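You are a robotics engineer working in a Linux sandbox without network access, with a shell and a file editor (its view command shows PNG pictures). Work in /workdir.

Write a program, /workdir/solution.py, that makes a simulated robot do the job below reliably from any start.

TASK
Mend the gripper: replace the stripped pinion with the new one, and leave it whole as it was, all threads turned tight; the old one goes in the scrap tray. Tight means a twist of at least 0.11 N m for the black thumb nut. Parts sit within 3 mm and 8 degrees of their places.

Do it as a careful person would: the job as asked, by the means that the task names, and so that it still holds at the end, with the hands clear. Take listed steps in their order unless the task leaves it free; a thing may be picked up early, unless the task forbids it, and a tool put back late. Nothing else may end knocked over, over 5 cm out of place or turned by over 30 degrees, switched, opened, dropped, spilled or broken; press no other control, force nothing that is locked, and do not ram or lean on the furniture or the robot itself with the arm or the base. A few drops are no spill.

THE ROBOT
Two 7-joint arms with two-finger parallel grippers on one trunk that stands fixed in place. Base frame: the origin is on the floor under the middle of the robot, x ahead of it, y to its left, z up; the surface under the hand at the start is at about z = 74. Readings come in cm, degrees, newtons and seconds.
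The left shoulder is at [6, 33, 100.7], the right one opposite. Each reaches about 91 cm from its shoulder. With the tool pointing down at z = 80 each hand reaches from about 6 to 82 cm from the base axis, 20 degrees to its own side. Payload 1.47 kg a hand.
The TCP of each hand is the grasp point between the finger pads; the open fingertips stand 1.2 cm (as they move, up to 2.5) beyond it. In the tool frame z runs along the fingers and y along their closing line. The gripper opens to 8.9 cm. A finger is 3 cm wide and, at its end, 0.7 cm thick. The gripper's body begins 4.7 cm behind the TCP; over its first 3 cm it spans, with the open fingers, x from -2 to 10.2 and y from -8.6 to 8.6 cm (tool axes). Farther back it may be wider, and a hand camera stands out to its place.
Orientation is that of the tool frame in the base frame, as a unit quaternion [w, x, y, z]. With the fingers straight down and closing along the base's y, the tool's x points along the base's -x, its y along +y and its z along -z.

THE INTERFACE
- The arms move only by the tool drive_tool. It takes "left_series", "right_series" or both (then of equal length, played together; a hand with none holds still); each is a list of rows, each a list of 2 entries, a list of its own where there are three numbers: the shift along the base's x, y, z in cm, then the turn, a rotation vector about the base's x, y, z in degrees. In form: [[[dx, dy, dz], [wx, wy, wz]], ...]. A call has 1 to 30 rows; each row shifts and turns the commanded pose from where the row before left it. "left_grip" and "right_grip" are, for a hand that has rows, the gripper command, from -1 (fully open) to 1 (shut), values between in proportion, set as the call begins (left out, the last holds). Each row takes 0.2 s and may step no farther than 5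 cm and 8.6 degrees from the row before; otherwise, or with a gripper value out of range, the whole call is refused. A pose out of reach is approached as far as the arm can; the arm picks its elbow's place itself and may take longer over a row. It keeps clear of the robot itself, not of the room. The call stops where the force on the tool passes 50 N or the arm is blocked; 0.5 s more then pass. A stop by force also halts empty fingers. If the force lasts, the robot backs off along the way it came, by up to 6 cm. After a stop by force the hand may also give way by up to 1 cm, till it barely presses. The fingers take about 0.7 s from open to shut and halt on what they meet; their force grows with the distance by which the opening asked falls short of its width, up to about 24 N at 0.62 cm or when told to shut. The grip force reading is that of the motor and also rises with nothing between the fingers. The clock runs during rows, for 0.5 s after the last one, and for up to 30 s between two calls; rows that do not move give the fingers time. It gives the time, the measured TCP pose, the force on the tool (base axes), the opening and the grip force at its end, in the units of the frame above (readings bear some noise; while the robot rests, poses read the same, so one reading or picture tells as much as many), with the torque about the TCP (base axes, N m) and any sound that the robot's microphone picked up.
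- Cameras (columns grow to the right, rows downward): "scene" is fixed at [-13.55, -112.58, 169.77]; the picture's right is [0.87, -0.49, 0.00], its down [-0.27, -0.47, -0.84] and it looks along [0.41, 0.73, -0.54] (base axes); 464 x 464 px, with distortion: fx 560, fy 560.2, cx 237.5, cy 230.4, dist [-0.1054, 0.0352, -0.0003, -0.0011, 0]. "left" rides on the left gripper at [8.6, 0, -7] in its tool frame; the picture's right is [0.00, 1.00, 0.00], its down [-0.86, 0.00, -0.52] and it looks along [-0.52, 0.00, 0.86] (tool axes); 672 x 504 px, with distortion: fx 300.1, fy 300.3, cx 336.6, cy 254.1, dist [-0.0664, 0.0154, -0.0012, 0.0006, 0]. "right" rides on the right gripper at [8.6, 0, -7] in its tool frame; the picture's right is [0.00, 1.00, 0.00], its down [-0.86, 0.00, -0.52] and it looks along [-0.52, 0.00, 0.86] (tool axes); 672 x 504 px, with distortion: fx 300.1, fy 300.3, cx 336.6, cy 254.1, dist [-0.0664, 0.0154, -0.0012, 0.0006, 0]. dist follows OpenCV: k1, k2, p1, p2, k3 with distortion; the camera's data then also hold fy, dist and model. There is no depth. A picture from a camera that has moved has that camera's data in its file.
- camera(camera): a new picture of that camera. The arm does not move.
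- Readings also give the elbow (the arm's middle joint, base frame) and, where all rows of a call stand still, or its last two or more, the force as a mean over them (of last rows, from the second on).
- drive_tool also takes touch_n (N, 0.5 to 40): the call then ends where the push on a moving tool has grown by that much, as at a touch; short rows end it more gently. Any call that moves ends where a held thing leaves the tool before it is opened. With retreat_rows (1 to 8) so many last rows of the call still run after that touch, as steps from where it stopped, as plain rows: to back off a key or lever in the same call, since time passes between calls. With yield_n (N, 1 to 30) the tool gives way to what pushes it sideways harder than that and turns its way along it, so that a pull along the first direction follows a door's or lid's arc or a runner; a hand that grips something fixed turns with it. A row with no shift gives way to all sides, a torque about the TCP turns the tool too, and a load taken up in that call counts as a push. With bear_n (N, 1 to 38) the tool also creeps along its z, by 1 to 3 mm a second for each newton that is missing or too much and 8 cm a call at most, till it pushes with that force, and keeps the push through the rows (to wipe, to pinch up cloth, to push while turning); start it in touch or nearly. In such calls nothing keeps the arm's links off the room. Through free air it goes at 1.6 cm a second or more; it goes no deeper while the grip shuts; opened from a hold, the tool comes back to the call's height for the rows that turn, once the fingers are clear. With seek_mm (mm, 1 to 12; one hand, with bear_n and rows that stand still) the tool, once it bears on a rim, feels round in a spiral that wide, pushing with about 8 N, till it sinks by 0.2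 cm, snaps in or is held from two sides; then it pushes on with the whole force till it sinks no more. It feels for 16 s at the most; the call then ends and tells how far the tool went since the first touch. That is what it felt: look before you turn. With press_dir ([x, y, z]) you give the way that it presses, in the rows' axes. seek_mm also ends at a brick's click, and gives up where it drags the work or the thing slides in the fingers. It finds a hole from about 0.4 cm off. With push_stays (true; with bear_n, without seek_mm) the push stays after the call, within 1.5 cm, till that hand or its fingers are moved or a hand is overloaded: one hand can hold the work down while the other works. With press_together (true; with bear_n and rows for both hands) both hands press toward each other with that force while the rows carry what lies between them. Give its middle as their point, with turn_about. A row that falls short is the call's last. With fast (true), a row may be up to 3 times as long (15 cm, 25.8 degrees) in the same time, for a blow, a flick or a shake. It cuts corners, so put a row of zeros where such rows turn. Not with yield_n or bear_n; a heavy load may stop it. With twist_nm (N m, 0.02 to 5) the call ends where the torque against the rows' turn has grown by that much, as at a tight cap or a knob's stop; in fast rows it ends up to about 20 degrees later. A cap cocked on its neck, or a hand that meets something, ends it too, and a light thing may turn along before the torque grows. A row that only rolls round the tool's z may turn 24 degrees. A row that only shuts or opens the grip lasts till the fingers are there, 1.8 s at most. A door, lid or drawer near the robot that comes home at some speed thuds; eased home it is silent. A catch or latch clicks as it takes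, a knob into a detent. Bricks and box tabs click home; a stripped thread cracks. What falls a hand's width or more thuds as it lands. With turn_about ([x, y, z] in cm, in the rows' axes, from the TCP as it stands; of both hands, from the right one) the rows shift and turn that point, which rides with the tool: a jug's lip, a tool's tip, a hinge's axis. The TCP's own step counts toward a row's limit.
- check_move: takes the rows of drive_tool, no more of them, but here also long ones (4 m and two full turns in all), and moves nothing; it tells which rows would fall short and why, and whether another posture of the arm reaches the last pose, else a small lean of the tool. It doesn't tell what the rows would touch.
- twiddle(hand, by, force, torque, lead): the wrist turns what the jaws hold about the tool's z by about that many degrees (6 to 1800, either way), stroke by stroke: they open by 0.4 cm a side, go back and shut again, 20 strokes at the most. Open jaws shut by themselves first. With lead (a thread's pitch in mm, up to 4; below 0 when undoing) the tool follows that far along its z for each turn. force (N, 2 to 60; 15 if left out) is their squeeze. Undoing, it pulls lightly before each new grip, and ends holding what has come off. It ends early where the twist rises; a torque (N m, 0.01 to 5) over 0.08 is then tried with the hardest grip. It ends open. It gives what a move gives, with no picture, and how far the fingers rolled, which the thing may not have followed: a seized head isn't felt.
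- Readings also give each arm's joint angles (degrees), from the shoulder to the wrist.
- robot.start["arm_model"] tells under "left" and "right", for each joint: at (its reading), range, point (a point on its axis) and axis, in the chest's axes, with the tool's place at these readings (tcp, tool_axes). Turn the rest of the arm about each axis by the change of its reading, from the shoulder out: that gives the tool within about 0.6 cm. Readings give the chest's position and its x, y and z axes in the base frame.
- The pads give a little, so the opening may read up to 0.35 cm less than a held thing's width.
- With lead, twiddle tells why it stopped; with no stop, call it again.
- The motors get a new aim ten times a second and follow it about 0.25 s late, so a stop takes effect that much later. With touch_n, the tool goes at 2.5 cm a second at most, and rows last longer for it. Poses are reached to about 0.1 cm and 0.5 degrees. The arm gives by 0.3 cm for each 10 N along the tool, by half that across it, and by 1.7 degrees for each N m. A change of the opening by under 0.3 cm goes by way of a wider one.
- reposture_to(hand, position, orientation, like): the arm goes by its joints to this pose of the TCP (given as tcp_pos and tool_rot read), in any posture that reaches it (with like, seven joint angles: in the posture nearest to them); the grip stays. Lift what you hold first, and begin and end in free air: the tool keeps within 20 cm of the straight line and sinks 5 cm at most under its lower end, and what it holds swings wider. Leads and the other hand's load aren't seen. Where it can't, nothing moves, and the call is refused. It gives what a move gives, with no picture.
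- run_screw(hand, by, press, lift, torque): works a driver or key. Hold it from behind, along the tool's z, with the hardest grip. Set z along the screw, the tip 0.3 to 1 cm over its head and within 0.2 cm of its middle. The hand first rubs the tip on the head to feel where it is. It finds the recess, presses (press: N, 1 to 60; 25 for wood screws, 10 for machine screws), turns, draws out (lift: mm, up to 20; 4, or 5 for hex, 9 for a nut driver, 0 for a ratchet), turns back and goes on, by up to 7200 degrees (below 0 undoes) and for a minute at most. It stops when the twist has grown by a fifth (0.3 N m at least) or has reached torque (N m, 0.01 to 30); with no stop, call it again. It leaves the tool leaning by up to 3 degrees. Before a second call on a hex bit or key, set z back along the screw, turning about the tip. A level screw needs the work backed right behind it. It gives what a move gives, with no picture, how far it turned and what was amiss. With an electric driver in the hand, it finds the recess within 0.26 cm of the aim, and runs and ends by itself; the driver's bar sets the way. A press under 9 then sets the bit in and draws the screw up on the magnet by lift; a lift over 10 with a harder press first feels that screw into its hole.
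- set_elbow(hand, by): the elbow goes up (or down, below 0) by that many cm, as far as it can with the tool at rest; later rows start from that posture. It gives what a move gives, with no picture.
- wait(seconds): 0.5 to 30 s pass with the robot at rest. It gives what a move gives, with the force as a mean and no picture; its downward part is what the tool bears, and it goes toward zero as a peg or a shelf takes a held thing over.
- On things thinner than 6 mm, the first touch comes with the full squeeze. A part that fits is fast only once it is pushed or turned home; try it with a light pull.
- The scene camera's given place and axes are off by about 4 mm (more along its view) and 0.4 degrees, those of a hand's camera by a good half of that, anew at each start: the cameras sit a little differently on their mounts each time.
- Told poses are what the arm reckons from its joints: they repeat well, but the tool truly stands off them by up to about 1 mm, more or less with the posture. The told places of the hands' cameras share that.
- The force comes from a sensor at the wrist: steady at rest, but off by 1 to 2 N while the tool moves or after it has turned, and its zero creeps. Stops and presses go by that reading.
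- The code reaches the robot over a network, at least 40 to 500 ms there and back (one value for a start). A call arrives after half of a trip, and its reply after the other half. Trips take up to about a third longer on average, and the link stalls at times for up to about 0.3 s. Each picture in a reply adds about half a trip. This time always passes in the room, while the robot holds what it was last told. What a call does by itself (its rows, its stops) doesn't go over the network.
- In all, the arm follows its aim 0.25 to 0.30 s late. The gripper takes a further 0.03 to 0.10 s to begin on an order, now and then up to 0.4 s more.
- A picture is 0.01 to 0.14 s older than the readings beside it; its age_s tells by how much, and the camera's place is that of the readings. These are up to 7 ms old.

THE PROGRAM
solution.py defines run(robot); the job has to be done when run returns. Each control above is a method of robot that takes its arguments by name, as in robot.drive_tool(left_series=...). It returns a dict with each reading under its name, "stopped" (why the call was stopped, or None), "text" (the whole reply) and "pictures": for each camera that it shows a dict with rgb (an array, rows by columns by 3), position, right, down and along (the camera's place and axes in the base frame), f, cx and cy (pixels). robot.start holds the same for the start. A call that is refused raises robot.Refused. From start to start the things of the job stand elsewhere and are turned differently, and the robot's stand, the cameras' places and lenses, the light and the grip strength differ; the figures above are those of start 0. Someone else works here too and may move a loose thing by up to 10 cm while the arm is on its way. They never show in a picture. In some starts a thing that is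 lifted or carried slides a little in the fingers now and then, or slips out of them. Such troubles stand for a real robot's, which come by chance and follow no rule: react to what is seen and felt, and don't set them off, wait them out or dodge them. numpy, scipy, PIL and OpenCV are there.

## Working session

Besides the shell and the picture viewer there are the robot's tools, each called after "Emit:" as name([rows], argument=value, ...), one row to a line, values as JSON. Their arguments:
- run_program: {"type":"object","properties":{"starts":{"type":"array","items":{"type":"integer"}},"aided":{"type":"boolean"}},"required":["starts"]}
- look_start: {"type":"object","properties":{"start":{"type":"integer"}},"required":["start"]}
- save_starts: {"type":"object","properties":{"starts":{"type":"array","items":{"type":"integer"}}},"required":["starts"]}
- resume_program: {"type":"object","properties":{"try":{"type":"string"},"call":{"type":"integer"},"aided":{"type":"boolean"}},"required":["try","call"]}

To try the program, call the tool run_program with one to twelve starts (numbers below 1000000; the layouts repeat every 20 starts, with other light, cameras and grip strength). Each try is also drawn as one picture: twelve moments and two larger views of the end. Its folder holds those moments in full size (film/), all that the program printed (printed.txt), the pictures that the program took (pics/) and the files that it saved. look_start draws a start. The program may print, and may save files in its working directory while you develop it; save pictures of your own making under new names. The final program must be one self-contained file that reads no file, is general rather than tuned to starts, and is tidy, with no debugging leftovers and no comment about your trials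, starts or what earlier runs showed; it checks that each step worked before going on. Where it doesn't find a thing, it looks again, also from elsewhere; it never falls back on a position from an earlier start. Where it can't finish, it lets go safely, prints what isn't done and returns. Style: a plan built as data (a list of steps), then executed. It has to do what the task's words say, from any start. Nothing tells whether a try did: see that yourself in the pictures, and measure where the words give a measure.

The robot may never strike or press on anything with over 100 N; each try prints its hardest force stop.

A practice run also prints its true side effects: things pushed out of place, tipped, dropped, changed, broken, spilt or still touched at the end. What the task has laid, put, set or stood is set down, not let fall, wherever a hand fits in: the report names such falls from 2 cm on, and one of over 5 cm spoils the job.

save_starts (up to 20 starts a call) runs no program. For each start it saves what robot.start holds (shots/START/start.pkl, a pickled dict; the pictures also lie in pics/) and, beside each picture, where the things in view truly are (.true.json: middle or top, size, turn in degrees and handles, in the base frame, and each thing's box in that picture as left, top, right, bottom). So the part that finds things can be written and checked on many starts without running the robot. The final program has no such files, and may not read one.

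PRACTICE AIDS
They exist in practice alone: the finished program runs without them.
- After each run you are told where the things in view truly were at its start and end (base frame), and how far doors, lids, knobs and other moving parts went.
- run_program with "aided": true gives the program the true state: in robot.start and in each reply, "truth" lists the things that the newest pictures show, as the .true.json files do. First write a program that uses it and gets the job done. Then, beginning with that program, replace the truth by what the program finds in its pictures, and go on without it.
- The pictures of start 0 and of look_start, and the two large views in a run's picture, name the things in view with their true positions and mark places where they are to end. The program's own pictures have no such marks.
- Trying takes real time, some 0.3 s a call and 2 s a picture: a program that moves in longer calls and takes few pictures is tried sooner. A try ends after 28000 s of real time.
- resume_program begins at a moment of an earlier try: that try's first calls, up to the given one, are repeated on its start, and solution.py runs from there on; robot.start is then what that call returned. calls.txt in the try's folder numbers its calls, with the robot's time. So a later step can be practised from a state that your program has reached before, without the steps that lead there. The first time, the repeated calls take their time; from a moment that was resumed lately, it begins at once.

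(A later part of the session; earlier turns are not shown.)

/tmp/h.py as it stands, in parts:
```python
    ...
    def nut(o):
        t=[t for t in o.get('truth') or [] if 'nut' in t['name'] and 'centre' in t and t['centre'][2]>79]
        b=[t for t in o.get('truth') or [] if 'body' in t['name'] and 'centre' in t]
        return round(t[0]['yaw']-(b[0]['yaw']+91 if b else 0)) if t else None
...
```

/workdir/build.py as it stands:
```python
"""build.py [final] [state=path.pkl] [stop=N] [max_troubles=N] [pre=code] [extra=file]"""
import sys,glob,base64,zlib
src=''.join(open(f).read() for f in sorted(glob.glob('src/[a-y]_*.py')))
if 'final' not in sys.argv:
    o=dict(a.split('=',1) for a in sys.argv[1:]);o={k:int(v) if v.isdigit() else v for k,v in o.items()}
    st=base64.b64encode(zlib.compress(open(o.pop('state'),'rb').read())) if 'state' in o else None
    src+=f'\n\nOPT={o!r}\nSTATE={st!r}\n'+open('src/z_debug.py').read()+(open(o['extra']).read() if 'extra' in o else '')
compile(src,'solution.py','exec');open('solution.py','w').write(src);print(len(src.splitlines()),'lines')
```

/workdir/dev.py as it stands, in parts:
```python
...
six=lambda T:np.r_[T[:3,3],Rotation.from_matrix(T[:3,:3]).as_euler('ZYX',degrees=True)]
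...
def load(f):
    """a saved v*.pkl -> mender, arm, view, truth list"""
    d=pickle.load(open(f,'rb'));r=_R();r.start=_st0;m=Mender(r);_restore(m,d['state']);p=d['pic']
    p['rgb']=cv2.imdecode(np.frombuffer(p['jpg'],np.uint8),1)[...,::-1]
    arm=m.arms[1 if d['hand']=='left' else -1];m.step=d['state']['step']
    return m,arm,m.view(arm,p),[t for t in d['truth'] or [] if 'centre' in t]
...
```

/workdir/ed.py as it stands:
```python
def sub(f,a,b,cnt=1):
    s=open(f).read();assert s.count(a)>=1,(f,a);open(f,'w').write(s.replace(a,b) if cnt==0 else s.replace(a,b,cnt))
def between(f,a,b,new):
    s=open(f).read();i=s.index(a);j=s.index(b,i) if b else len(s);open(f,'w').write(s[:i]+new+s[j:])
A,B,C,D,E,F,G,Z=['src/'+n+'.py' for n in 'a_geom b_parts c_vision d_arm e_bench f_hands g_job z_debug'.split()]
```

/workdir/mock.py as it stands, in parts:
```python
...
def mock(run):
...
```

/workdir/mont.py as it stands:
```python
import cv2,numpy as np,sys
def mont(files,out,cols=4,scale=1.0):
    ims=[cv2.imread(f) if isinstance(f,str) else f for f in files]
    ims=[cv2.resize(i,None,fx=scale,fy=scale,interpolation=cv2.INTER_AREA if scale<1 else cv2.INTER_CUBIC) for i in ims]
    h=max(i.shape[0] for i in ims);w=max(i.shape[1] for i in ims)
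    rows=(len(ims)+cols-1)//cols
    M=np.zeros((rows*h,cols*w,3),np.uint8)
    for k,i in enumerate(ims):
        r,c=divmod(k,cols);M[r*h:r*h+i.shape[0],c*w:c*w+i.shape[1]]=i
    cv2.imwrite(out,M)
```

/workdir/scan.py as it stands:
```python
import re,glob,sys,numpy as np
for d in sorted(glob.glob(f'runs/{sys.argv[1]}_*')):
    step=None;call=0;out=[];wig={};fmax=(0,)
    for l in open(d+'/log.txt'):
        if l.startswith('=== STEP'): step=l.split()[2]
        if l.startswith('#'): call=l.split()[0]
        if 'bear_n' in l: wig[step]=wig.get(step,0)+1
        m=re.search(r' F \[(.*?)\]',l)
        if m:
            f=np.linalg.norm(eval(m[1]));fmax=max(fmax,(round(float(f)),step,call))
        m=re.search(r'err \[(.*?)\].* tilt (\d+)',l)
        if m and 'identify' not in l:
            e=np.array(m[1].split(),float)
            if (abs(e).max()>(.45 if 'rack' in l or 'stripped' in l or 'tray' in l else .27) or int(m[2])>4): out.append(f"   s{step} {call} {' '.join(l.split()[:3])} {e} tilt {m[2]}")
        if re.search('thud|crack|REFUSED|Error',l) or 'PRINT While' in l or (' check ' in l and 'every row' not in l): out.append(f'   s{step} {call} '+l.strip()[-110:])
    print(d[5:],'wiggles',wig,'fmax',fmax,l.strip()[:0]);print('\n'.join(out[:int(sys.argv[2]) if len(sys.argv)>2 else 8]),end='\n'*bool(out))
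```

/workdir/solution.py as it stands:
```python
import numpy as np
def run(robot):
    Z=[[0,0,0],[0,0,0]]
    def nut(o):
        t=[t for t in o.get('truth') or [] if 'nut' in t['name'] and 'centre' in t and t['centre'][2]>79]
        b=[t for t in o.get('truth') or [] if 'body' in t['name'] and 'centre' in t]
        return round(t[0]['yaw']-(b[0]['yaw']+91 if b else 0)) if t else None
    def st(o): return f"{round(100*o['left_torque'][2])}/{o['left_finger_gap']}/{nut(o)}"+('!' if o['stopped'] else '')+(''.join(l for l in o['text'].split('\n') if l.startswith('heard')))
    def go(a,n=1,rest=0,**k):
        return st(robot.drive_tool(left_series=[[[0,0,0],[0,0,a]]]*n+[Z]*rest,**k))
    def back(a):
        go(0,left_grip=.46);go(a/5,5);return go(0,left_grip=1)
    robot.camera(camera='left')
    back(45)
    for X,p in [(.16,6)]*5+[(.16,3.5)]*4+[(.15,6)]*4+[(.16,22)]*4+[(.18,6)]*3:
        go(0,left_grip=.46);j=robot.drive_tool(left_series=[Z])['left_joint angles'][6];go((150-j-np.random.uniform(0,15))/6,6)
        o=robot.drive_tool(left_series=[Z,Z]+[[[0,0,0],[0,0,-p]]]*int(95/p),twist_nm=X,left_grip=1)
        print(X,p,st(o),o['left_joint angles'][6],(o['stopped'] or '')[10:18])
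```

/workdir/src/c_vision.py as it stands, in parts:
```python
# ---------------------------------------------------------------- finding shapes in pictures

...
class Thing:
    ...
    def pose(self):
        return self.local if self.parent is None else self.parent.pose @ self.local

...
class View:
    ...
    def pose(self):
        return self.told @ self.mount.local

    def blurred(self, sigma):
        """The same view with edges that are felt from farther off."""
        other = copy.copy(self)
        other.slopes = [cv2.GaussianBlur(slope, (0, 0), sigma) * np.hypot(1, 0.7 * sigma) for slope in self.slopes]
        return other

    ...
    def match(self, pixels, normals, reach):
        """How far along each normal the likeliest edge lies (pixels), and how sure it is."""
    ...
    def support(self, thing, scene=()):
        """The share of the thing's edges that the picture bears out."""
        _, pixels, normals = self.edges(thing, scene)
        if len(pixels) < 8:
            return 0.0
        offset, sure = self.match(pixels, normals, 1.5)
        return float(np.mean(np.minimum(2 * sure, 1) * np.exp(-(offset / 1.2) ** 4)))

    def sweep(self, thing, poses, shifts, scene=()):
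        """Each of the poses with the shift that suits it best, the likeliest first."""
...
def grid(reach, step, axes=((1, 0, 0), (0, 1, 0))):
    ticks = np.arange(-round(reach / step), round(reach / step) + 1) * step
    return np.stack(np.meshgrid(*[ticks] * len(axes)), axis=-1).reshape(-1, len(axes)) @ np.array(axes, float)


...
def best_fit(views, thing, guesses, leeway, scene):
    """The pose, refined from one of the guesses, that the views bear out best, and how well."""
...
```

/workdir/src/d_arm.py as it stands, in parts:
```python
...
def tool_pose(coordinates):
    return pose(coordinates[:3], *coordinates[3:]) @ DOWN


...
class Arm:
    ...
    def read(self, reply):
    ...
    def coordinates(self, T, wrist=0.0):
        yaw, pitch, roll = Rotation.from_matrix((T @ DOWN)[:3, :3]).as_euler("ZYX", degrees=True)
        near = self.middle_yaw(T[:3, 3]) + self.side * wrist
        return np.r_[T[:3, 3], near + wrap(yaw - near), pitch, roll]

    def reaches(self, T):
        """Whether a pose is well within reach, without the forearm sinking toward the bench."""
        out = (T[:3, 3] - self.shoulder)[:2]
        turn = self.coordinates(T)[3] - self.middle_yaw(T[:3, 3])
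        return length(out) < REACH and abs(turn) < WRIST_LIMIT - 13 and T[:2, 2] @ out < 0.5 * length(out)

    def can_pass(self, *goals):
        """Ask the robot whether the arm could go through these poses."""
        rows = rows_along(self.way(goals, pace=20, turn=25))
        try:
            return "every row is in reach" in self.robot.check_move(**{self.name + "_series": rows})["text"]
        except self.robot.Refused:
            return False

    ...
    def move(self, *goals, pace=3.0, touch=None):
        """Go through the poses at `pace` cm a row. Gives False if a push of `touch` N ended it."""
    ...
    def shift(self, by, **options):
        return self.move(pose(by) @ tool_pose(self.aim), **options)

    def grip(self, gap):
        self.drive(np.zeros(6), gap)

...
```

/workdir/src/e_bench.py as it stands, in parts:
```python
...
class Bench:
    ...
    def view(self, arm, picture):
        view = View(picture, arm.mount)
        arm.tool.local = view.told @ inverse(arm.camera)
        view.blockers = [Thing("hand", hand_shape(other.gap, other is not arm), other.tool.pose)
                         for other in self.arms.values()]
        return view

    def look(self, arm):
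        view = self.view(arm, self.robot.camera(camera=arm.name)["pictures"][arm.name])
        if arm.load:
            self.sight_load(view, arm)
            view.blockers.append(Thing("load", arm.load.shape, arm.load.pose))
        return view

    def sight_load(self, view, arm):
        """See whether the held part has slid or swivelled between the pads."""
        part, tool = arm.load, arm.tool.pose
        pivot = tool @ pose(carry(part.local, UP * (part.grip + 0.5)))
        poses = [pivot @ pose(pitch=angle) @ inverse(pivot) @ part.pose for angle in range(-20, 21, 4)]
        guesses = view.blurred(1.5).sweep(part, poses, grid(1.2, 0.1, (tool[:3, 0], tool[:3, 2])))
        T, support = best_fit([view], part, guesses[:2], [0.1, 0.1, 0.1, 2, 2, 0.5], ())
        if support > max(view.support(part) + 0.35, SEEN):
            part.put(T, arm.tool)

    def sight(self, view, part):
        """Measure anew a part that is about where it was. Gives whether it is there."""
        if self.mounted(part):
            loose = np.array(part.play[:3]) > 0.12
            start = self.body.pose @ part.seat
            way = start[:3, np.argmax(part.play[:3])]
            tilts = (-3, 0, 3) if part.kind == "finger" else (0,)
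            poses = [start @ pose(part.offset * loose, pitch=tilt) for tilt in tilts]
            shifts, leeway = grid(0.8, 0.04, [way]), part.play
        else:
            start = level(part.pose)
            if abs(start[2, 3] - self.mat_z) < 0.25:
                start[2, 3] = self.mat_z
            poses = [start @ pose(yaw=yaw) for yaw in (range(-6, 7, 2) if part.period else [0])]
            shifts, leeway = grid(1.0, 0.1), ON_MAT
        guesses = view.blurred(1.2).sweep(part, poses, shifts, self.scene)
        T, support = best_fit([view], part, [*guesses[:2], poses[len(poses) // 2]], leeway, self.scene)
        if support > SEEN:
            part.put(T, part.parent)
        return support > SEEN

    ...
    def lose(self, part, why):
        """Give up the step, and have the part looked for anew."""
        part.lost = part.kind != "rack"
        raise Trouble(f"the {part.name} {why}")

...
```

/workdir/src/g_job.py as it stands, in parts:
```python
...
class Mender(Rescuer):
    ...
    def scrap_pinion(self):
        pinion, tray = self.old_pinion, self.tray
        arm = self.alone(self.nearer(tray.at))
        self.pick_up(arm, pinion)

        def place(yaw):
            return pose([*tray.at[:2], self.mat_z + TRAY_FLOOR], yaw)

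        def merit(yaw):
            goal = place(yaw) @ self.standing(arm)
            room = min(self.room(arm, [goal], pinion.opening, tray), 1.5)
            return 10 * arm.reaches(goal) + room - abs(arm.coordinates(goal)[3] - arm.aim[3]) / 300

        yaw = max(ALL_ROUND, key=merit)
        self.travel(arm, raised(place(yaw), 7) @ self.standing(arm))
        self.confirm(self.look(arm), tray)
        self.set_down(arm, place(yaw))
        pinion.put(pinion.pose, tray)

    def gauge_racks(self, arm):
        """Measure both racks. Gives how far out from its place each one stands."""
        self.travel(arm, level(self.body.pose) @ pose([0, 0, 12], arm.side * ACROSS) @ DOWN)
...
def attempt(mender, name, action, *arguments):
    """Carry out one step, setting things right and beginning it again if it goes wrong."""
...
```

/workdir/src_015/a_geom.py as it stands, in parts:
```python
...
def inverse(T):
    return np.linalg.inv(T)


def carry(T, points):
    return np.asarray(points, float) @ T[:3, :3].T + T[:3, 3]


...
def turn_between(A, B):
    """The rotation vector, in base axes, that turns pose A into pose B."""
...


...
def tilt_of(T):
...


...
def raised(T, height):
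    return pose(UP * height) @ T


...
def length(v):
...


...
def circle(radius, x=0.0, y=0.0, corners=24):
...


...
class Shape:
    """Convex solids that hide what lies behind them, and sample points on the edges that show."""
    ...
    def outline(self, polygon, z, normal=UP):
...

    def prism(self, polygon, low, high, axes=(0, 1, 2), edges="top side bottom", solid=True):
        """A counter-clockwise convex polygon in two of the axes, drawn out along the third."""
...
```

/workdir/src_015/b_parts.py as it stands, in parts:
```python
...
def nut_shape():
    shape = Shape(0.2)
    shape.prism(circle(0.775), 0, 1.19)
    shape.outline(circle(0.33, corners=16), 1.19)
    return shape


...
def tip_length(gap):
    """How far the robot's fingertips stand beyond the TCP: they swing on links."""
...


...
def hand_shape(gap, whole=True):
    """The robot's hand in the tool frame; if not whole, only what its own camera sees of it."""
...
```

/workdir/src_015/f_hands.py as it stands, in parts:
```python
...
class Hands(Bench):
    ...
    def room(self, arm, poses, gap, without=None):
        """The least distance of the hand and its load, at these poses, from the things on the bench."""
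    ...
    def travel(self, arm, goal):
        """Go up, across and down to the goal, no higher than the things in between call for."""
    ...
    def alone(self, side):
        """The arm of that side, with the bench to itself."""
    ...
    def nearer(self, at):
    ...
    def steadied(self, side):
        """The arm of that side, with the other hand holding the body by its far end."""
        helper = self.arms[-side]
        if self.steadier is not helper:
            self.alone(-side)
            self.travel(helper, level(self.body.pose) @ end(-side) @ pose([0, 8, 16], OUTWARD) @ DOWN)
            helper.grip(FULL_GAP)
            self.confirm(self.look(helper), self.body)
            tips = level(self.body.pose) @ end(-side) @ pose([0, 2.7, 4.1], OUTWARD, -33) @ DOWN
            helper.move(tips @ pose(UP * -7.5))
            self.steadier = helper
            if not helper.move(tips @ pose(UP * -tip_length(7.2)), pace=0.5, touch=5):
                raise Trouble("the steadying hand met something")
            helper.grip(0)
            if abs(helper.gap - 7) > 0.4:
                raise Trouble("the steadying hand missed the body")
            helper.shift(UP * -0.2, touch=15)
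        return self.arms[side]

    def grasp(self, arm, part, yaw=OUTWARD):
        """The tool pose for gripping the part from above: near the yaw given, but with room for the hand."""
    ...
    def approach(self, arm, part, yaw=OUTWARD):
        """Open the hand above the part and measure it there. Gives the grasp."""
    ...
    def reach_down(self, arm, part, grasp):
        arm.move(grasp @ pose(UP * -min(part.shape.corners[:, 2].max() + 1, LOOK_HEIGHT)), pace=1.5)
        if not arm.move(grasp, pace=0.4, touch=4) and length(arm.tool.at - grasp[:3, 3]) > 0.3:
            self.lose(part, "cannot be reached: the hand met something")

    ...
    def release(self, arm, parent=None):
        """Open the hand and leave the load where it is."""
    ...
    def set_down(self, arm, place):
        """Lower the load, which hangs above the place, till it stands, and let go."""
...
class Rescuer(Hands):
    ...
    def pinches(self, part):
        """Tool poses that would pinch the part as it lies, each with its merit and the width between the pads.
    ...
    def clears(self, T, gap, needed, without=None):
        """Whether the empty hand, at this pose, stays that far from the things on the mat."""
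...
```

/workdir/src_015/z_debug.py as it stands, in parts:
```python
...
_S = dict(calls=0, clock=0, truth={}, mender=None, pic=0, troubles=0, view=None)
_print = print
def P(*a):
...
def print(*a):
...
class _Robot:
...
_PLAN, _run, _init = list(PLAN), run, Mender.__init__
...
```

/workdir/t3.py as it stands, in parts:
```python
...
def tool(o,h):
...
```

```bash
cd /workdir && cat > /tmp/a.py <<'EOF'
from dev import *
D=[];M=[]
for run in sorted(glob.glob('runs/015_start*')):
    n=k=0
    for f in sorted(glob.glob(run+'/v*.pkl')):
        st=pickle.load(open(f,'rb'))['state']
        if st['step'] in (12,13):
            m,arm,v,tr=load(f);nut=m.nuts[arm.side]
            if arm.load:
                n+=1
                if n%2: D.append((v,arm.load,()))
            elif length((nut.at-arm.tool.at)[:2])<.5:
                k+=1
                if k%3==1: M.append((v,nut,m.scene))
print(len(D),len(M))
def shape(rs,rt,rb,rh,h):
    s=Shape(0.2);s.prism(circle(rs),.1,h-.1,edges='side',solid=False);s.prism(circle(rt),.1,h,edges='top');s.prism(circle(rb),0,.1,edges='bottom');s.outline(circle(rh,corners=16),h);return s
def ev(p):
    s=shape(*p);R=[[],[]]
    for j,S in enumerate((D,M)):
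      for v,part,sc in S:
        part.shape=s;R[j].append(best_fit([v],part,[part.pose],[.1,.1,.0,.3,.3,0],sc)[1])
    return np.array([np.mean(r) for r in R])
p=np.array([.76,.73,.75,.35,1.2]);b=ev(p);print(ev([.775,.775,.775,.33,1.19]),b)
for st in (.02,.02,.01):
    for i in range(5):
        for d in (st,-st):
            q=p.copy();q[i]+=d;e=ev(q)
            if e.sum()>b.sum(): p,b=q,e;break
    print(p.round(3).tolist(),b)
for p in (p,[.74,.74,.74,.35,1.22]):
  s=shape(*p);E=[]
  for v,part,sc in D:
    part.shape=s;T=best_fit([v],part,[part.pose],[1,1,1,.3,.3,0],())[0];E.append(T[2,3]-part.at[2])
  print(ev(p),np.mean(E),np.std(E))
EOF
python3 - < /tmp/a.py
```

```text
22 44
[0.71 0.78] [0.86 0.82]
[0.76, 0.73, 0.75, 0.35, 1.18] [0.85 0.84]
[0.76, 0.73, 0.75, 0.35, 1.18] [0.85 0.84]
[0.76, 0.73, 0.76, 0.34, 1.18] [0.85 0.85]
[0.85 0.85] 0.02265901110065662 0.05116913469614718
[0.86 0.79] -0.06983728046058246 0.05310686288359251
```

```bash
cd /workdir && python3 - <<'EOF'
from ed import *
sub(B,'''    shape.prism(circle(0.775), 0, 1.19)
    shape.outline(circle(0.33, corners=16), 1.19)
''','''    shape.prism(circle(0.76), 0, 1.1, edges="side bottom")
    shape.prism(circle(0.73), 0.5, 1.19, edges="top")
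    shape.outline(circle(0.345, corners=16), 1.19)
''')
EOF
cat > /tmp/a.py <<'EOF'
from dev import *
import collections
E=collections.defaultdict(list);rng=np.random.default_rng(0)
for run in sorted(glob.glob('runs/015_start*')):
    n=0
    for f in sorted(glob.glob(run+'/v*.pkl')):
        st=pickle.load(open(f,'rb'))['state']
        if st['step']>=9 and any(a['load'] for a in st['arms'].values()):
            n+=1
            if n%2: continue
            m,arm,v,tr=load(f);p=arm.load;L=p.local.copy();s0=v.support(p)
            d=rng.uniform(0,2*np.pi);piv=pose(carry(L,UP*(p.grip+.5)));p.local=pose([.5*np.cos(d),0,.5*np.sin(d)])@piv@pose(pitch=rng.uniform(-6,6))@inverse(piv)@L
            s1=v.support(p);m.sight_load(v,arm);e=(p.local-L)[:3,3]
            E[p.kind].append([s0,s1,v.support(p),e[0],e[2],length(turn_between(L,p.local))])
for k,e in E.items():
    e=np.array(e);print(k,len(e),'\n',np.percentile(e,[0,10,50,90,100],axis=0))
EOF
python3 - < /tmp/a.py
```

```text
pinion 12 
 [[ 0.63  0.15  0.32 -0.13 -0.4   0.46]
 [ 0.64  0.16  0.37  0.08 -0.3   0.77]
 [ 0.66  0.25  0.66  0.14 -0.08  2.13]
 [ 0.69  0.38  0.73  0.51  0.22  4.69]
 [ 0.72  0.56  0.74  0.55  0.31  5.6 ]]
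cover 11 
 [[ 0.15  0.13  0.75 -0.01 -0.09  0.14]
 [ 0.46  0.14  0.75  0.   -0.06  0.15]
 [ 0.75  0.17  0.78  0.02 -0.02  0.19]
 [ 0.79  0.25  0.81  0.07  0.02  0.36]
 [ 0.82  0.32  0.83  0.16  0.5   0.43]]
nut 22 
 [[ 0.65  0.1   0.48 -0.61  0.08  0.17]
 [ 0.7   0.13  0.68 -0.39  0.12  0.28]
 [ 0.81  0.22  0.79 -0.21  0.2   1.13]
 [ 0.92  0.35  0.93 -0.13  0.37  3.62]
 [ 0.94  0.57  0.94 -0.07  0.53  4.73]]
finger 22 
 [[ 0.46  0.15  0.47 -0.32 -0.08  0.19]
 [ 0.56  0.17  0.66 -0.07 -0.05  0.31]
 [ 0.67  0.24  0.73 -0.01  0.06  1.56]
 [ 0.76  0.33  0.8   0.05  0.14  2.9 ]
 [ 0.83  0.47  0.85  0.08  0.41  4.06]]
```

```bash
cd /workdir && cat > /tmp/a.py <<'EOF'
import re,glob,sys,numpy as np
for d in sorted(glob.glob('runs/01[35]_*')):
    last=None
    for l in open(d+'/log.txt'):
        if l.startswith('=== STEP'): step=l.split()[2]
        if l.startswith('#'): call=l.split()[0]
        m=re.match(r'\s+(hold|sight_load) ([a-z ]+) \[(.*?)\](.*)',l)
        if m:
            v=np.array(m[3].split(),float)
            if m[1]=='sight_load' and abs(v-last).max()>.01: print(d[5:],step,call,m[2],(v-last).round(2),m[4][:75])
            last=v
EOF
python3 /tmp/a.py
```

```text
013_start2 5 #78 right finger [ 0.25 -0.02 -0.91  0.18  0.13  1.32]  now 0.8 err [-0.06  0.15 -0.03] true yaw -90.0 tilt 1 sup [0.8] 0.1s
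015_start12 11 #304 cover [-3.0000e-02 -1.0000e-02 -5.0000e-01 -3.5991e+02  2.7000e-01  1.4000e-01]  now 0.78 err [0.   0.01 0.02] true yaw -90.0 tilt 0 sup [0.78] 0.2s
015_start17 7 #264 left nut [ 0.51  0.03 -0.37  0.    0.67  2.72]  now 0.78 err [ 0.09 -0.49 -0.39] true yaw -77.0 tilt 0 sup [0.78] 0.1s
015_start17 8 #285 cover [ 0.16 -0.01  0.02 -0.04  0.05  0.05]  now 0.72 err [ 0.04 -0.03  0.03] true yaw 0.0 tilt 0 sup [0.72] 0.2s
015_start18 11 #308 cover [-0.02  0.   -0.51  0.08 -0.73 -0.08]  now 0.79 err [0.07 0.07 0.05] true yaw -90.0 tilt 1 sup [0.79] 0.2s
015_start19 8 #230 cover [-1.4000e-01 -1.0000e-02 -5.3000e-01  3.5972e+02  4.4000e-01 -1.9000e-01]  now 0.79 err [-0.05 -0.05  0.04] true yaw -90.0 tilt 0 sup [0.79] 0.3s
015_start6 7 #206 left nut [ 0.76  0.06 -0.38 -0.01  0.48 -0.49]  now 0.88 err [ 0.07 -0.49 -0.48] true yaw -23.0 tilt 0 sup [0.88] 0.1s
015_start8 7 #205 left nut [ 0.55 -0.03 -0.6   0.    0.16  0.29]  now 0.92 err [ 0.05 -0.57 -0.52] true yaw -23.0 tilt 0 sup [0.92] 0.1s
```

```bash
cd /workdir && python3 - <<'EOF'
from ed import *
between(E,'    def sight_load(self, view, arm):','    def sight(self, view, part):','''    def sight_load(self, view, arm):
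        """See whether the held part has slid down or swivelled between the pads."""
        part = arm.load
        pivot = arm.tool.pose @ pose(carry(part.local, UP * (part.grip + 0.5)))
        poses = [pivot @ pose(pitch=angle) @ inverse(pivot) @ part.pose for angle in range(-20, 21, 4)]
        soft, slides = view.blurred(1.5), grid(1.5, 0.05, [UP])
        guesses = soft.sweep(part, [part.pose], slides) + soft.sweep(part, poses, slides)[:2]
        T, support = best_fit([view], part, guesses, [0.03, 0.03, 0.1, 1, 1, 0.5], ())
        moved = length(carry(T, part.shape.points) - part.points).max()
        if moved > 0.2 and support > max(view.support(part) + 0.2, SEEN):
            part.put(T, arm.tool)

''')
sub(G,'''        self.set_down(arm, place(yaw))
        pinion.put''','''        self.set_down(arm, place(yaw))
        if not self.sight(self.look(arm), tray):
            pinion.lost = True
            self.lose(tray, "has been moved")
        pinion.put''')
sub(F,'''            helper.move(tips @ pose(UP * -7.5))
            self.steadier = helper
            if not helper.move(tips @ pose(UP * -tip_length(7.2)), pace=0.5, touch=5):
''','''            self.steadier = helper
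            if not (helper.move(tips @ pose(UP * -7.5), touch=7) and
                    helper.move(tips @ pose(UP * -tip_length(7.2)), pace=0.5, touch=5)):
''')
sub(F,'''        arm.move(grasp @ pose(UP * -min(part.shape.corners[:, 2].max() + 1, LOOK_HEIGHT)), pace=1.5)
        if not arm.move(grasp, pace=0.4, touch=4) and length(arm.tool.at - grasp[:3, 3]) > 0.3:
''','''        if arm.move(grasp @ pose(UP * -min(part.shape.corners[:, 2].max() + 1, LOOK_HEIGHT)), pace=1.5, touch=7):
            arm.move(grasp, pace=0.4, touch=4)
        if length(arm.tool.at - grasp[:3, 3]) > 0.4:
''')
EOF
cat > /tmp/a.py <<'EOF'
from dev import *
import collections
E=collections.defaultdict(list);rng=np.random.default_rng(0)
for run in sorted(glob.glob('runs/015_start*')):
    for f in sorted(glob.glob(run+'/v*.pkl')):
        st=pickle.load(open(f,'rb'))['state']
        if st['step']>=4 and any(a['load'] for a in st['arms'].values()):
            m,arm,v,tr=load(f);p=arm.load;L=p.local.copy();m.sight_load(v,arm)
            if abs(L-p.local).max()>.01: print(f[9:],p.name,six(DOWN@p.local)-six(DOWN@L))
            L=p.local.copy();s0=v.support(p)
            p.local=pose([0,0,-rng.uniform(.3,1)])@L
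            s1=v.support(p);m.sight_load(v,arm);e=(p.local-L)[:3,3]
            E[p.name.split()[-1] if p.side else p.name].append([s0,s1,v.support(p),e[0],e[2],length(turn_between(L,p.local))])
for k,e in E.items():
    e=np.array(e);print(k,len(e),'\n',np.percentile(e,[0,10,50,90,100],axis=0))
EOF
python3 - < /tmp/a.py
```

```text
start1/v0230.pkl cover [-0.06  0.02 -0.13  0.29  0.63 -0.61]
start12/v0304.pkl cover [  -0.02   -0.01   -0.51 -359.95    0.42    0.23]
start14/v0556.pkl right finger [-0.19  0.02 -0.1  -0.5  -0.31  4.12]
start18/v0308.pkl cover [-0.01  0.   -0.51  0.08 -0.6  -0.08]
start19/v0230.pkl cover [-0.08  0.   -0.61 -0.18  0.98 -0.39]
start6/v0206.pkl left nut [-0.05  0.04  0.38  0.09  3.34  1.85]
finger 67 
 [[ 0.46  0.11  0.6  -0.16 -0.21  0.08]
 [ 0.56  0.17  0.66 -0.01 -0.06  0.17]
 [ 0.69  0.27  0.73  0.01  0.    0.45]
 [ 0.76  0.33  0.79  0.03  0.02  0.84]
 [ 0.83  0.39  0.84  0.2   0.15  4.  ]]
nut 68 
 [[ 0.19  0.07  0.67 -0.06 -0.18  0.01]
 [ 0.65  0.12  0.76 -0.01 -0.03  0.08]
 [ 0.78  0.2   0.83 -0.   -0.01  0.24]
 [ 0.91  0.28  0.92  0.    0.02  0.53]
 [ 0.94  0.32  0.95  0.01  0.04  3.54]]
cover 34 
 [[ 0.35  0.09  0.69 -0.14 -0.09  0.03]
 [ 0.68  0.11  0.71 -0.   -0.07  0.05]
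 [ 0.74  0.15  0.77  0.01 -0.02  0.16]
 [ 0.79  0.26  0.8   0.06  0.01  0.46]
 [ 0.82  0.3   0.83  0.12  0.06  0.79]]
stripped pinion 12 
 [[ 0.63  0.07  0.69 -0.01 -0.02  0.07]
 [ 0.66  0.12  0.69 -0.01 -0.01  0.07]
 [ 0.73  0.17  0.73 -0.   -0.    0.13]
 [ 0.81  0.26  0.82  0.    0.    0.26]
 [ 0.85  0.28  0.86  0.12  0.01  3.58]]
new pinion 24 
 [[ 0.61  0.12  0.64 -0.   -0.04  0.12]
 [ 0.63  0.13  0.65 -0.   -0.03  0.18]
 [ 0.67  0.18  0.68  0.01 -0.    0.31]
 [ 0.71  0.3   0.73  0.12  0.03  3.63]
 [ 0.75  0.32  0.74  0.13  0.04  3.71]]
```

```bash
cd /workdir && python3 build.py max_troubles=8 && timeout 300 python3 mock.py 013_start4 2>&1 | tail -4; cp -r src src_021
```

```text
1803 lines
While trying to fit and tighten the left nut: the left nut is not tight yet
013_start4 True 372 [('left fing', -11, 8, 180, 0.0), ('right fin', -11, -8, 90, 0.0), ('right nut', -6, -13, 90, 0.0), ('left nut', -16, 13, -90, 0.0), ('cover', -14, -22, -180, 0.1)]
```

```bash
cd /workdir && grep -n -i "twist\|torque" mock.py; ls -ld --time-style=full-iso runs/01[5-9]_start17 runs/020* | cut -c30-
```

```text
11:            o.update({h+'_tcp_pos':T[:3,3].copy(),h+'_tool_rot':[q[3],*q[:3]],h+'_joint angles':[0]*6+[a.side*(s.yaw[h]-a.middle_yaw(T[:3,3]))],h+'_finger_gap':s.g[h],h+'_torque':[0,0,tz]})
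24:        if 'twist_nm' in k and np.random.rand()<.2: return s.rep('as asked')
 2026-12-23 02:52:03.367823480 +0000 runs/015_start17
 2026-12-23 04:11:19.000024065 +0000 runs/016_start17
 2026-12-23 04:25:18.940059492 +0000 runs/017_start17
 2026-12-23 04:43:05.676104485 +0000 runs/018_start17
 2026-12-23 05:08:15.456168165 +0000 runs/019_start17
 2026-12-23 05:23:17.790848832 +0000 runs/020_start17
```

```bash
cd /workdir
cat > stage.py <<'EOF'

def lay(m, part, k):
    if _S.get('laid') == k: return
    _S['laid'] = k; rng = _S['rng']
    arm = m.alone(part.side or m.nearer(part.at)); m.approach(arm, part)
    C = [(me + rng.uniform(0, 1.5), T, w) for me, T, w in m.pinches(part) if arm.reaches(T) and arm.coordinates(T)[4] < -20 and w < 2]
    for _, T, w in sorted(C, key=lambda c: -c[0]):
        way = [raised(T @ pose(UP * -3), 6), T @ pose(UP * -3), T]
        if all(m.clears(U, w + 1.4, .2) for U in way) and arm.can_pass(way[0], T): break
    else: return P('STAGE no pinch')
    arm.grip(w + 1.4); m.travel(arm, way[0]); arm.move(*way[1:], pace=.5, touch=5); arm.grip(0)
    part.put(part.pose, arm.tool); arm.load, arm.load_width = part, arm.gap; arm.shift(UP * 5, pace=1)
    tool = pose(pitch=55) @ DOWN
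    low = min(carry(tool @ part.local, part.shape.corners)[:, 2].min(), carry(tool, hand_shape(arm.gap).corners)[:, 2].min() - .05)
    st = pose(-np.r_[carry(tool @ part.local, part.shape.middle)[:2], low]) @ tool
    for i in range(3000):
        r = (6 + part.shape.radius if k % 2 else 12) + i / 400; at = m.body.at + [rng.uniform(-r, r), rng.uniform(-r - 2, r + 2), 0]; G = pose(at, rng.uniform(0, 360)) @ st
        if arm.reaches(G) and m.room(arm, [G, raised(G, 3), raised(G, 7)], 4) > .5 and length((at - m.body.at)[:2] - [-3.5, 17]) > 8 and arm.can_pass(raised(tool_pose(arm.aim), 8), raised(G, 14), G): break
    m.travel(arm, raised(G, 5)); arm.move(raised(G, .5), pace=.5, touch=4); arm.move(raised(G, -.3), pace=.1, touch=2)
    m.release(arm); arm.shift(UP * 6, pace=1); P('STAGED', part.name, k, at - m.body.at, tilt_of(part.pose))
    m.lose(part, 'was laid on its side')
_run2 = run
def run(robot):
    seed = int(np.asarray(robot.start['pictures']['left']['rgb']).sum()); _S['rng'] = np.random.default_rng(seed)
    kind = OPT['cases'].split()[seed % len(OPT['cases'].split())]; P('CASE', kind); _print('CASE', kind)
    get = dict(finger=lambda m: m.fingers[1], nut=lambda m: m.nuts[1], pinion=lambda m: m.new_pinion)[kind]
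    lays = lambda n: [(f'lay {k}', lambda m, k: lay(m, get(m), k), k) for k in range(n)]
    new = PLAN[:4] + dict(finger=[PLAN[4]] + lays(2) + [PLAN[15]], nut=[PLAN[4], PLAN[7]] + lays(2)[seed // 7 % 2:][:1] + [PLAN[12]], pinion=lays(2))[kind] + PLAN[-1:]
    PLAN[:] = new; _PLAN[:] = new
    _note = _Robot.note
    def note(s, o):
        _note(s, o)
        if _S['clock'] > OPT.get('until', 750): raise SystemError('time')
    _Robot.note = note
    _run2(robot)
EOF
python3 build.py max_troubles=12 extra=stage.py "cases=finger nut pinion finger nut" until=720; cat mock.py
```

```text
1838 lines
from t6 import *
import dev
from dev import _st0
class Mock:
    class Refused(Exception): pass
    def __init__(s,m): s.m=m;s.start=_st0;s.T={a.name:tool_pose(a.aim) for a in m.arms.values()};s.yaw={a.name:a.aim[3] for a in m.arms.values()};s.g={a.name:a.gap for a in m.arms.values()};s.n=0
    def rep(s,stop=None,tz=0,txt=''):
        o=dict(stopped=stop,text=txt)
        for a in s.m.arms.values():
            h=a.name;T=s.T[h];q=Rotation.from_matrix(T[:3,:3]).as_quat()
            o.update({h+'_tcp_pos':T[:3,3].copy(),h+'_tool_rot':[q[3],*q[:3]],h+'_joint angles':[0]*6+[a.side*(s.yaw[h]-a.middle_yaw(T[:3,3]))],h+'_finger_gap':s.g[h],h+'_torque':[0,0,tz]})
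        return o
    def check_move(s,**k): assert len(list(k.values())[0])<=30;return dict(text='every row is in reach')
    def reposture_to(s,**k): return s.rep()
    def drive_tool(s,**k):
        h='left' if 'left_series' in k else 'right';a=s.m.arms[1 if h=='left' else -1];s.n+=1
        if h+'_grip' in k:
            s.g[h]=(1-k[h+'_grip'])*4.45
            if s.g[h]==0: s.g[h]=7 if s.m.steadier is a else s.want.width
        assert len(k[h+'_series'])<=30
        for d,w in k[h+'_series']:
            assert length(d)<=5 and (length(w)<=8.6 or (length(w)<=24 and not length(d))),(d,w)
            s.T[h]=framed(Rotation.from_rotvec(w,degrees=True).as_matrix()@s.T[h][:3,:3],s.T[h][:3,3]+d);s.yaw[h]+=wrap(yaw_of(s.T[h]@DOWN)-s.yaw[h])
        if 'twist_nm' in k and np.random.rand()<.2: return s.rep('as asked')
        return s.rep(None,.2*(s.g[h]<2),'heard: snap')
def mock(run):
    m,V=survey(run);m.map_mat(V[5:]);r=Mock(m);m.robot=r
    for a in m.arms.values(): a.robot=r
    m.look=lambda arm:V[5]
    def sight(v,p):
        if hasattr(p,'width'): r.want=p
        if m.mounted(p): p.local=p.seat.copy()
        return True
    m.sight=sight
    def ident(v,p,at=None): p.lost=False;p.put(pose([*p.at[:2],m.mat_z],yaw_of(p.pose)));return True
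    m.identify=ident
    return m,r
dev.best_fit=lambda v,p,g,*a:(g[0],1);dev.refine=lambda *a,**k:None
if __name__=='__main__':
  for run in sys.argv[1:]:
    m,r=mock(run);pp=m.parking_place;o=[]
    def pp2(a):
        t=time.time();T=pp(a);o.append((a.load.name[:9],*(six(T)[[0,1,3]]-[*m.body.at[:2],0]).round().astype(int).tolist(),round(time.time()-t,1)));return T
    m.parking_place=pp2
    print(run,all(attempt(m,*s) for s in PLAN[4:]),r.n,o)
```

```bash
cd /workdir && cat > /tmp/a.py <<'EOF'
from mock import *
_S=dict(rng=np.random.default_rng(0));P=print
s=open('stage.py').read();exec(s[:s.index('_run2')])
m,r=mock('013_start4')
for k in (4,7): attempt(m,*PLAN[k])
n=0
for p in (m.fingers[1],m.nuts[1],m.new_pinion):
  for k in range(2):
    r.want=p;t=time.time();attempt(m,'lay',lambda m:lay(m,p,n));n+=1;print(round(time.time()-t))
EOF
timeout 500 python3 - < /tmp/a.py
```

```text
STAGED left finger 0 [  6.97 -11.43   0.  ] 79.99999999999993
While trying to lay: the left finger was laid on its side
2
STAGED left finger 1 [  6.88 -11.85   0.  ] 79.99999999999997
While trying to lay: the left finger was laid on its side
2
STAGED left nut 2 [-7.29 -5.73  0.  ] 80.00000000000006
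While trying to lay: the left nut was laid on its side
1
STAGED left nut 3 [-5.53  0.41  0.  ] 79.99999999999994
While trying to lay: the left nut was laid on its side
2
STAGED new pinion 4 [-7.03 -1.46  0.  ] 94.84645722008278
While trying to lay: the new pinion was laid on its side
2
STAGED new pinion 5 [ 1.22 -9.06  0.  ] 94.99999999999999
While trying to lay: the new pinion was laid on its side
3
```

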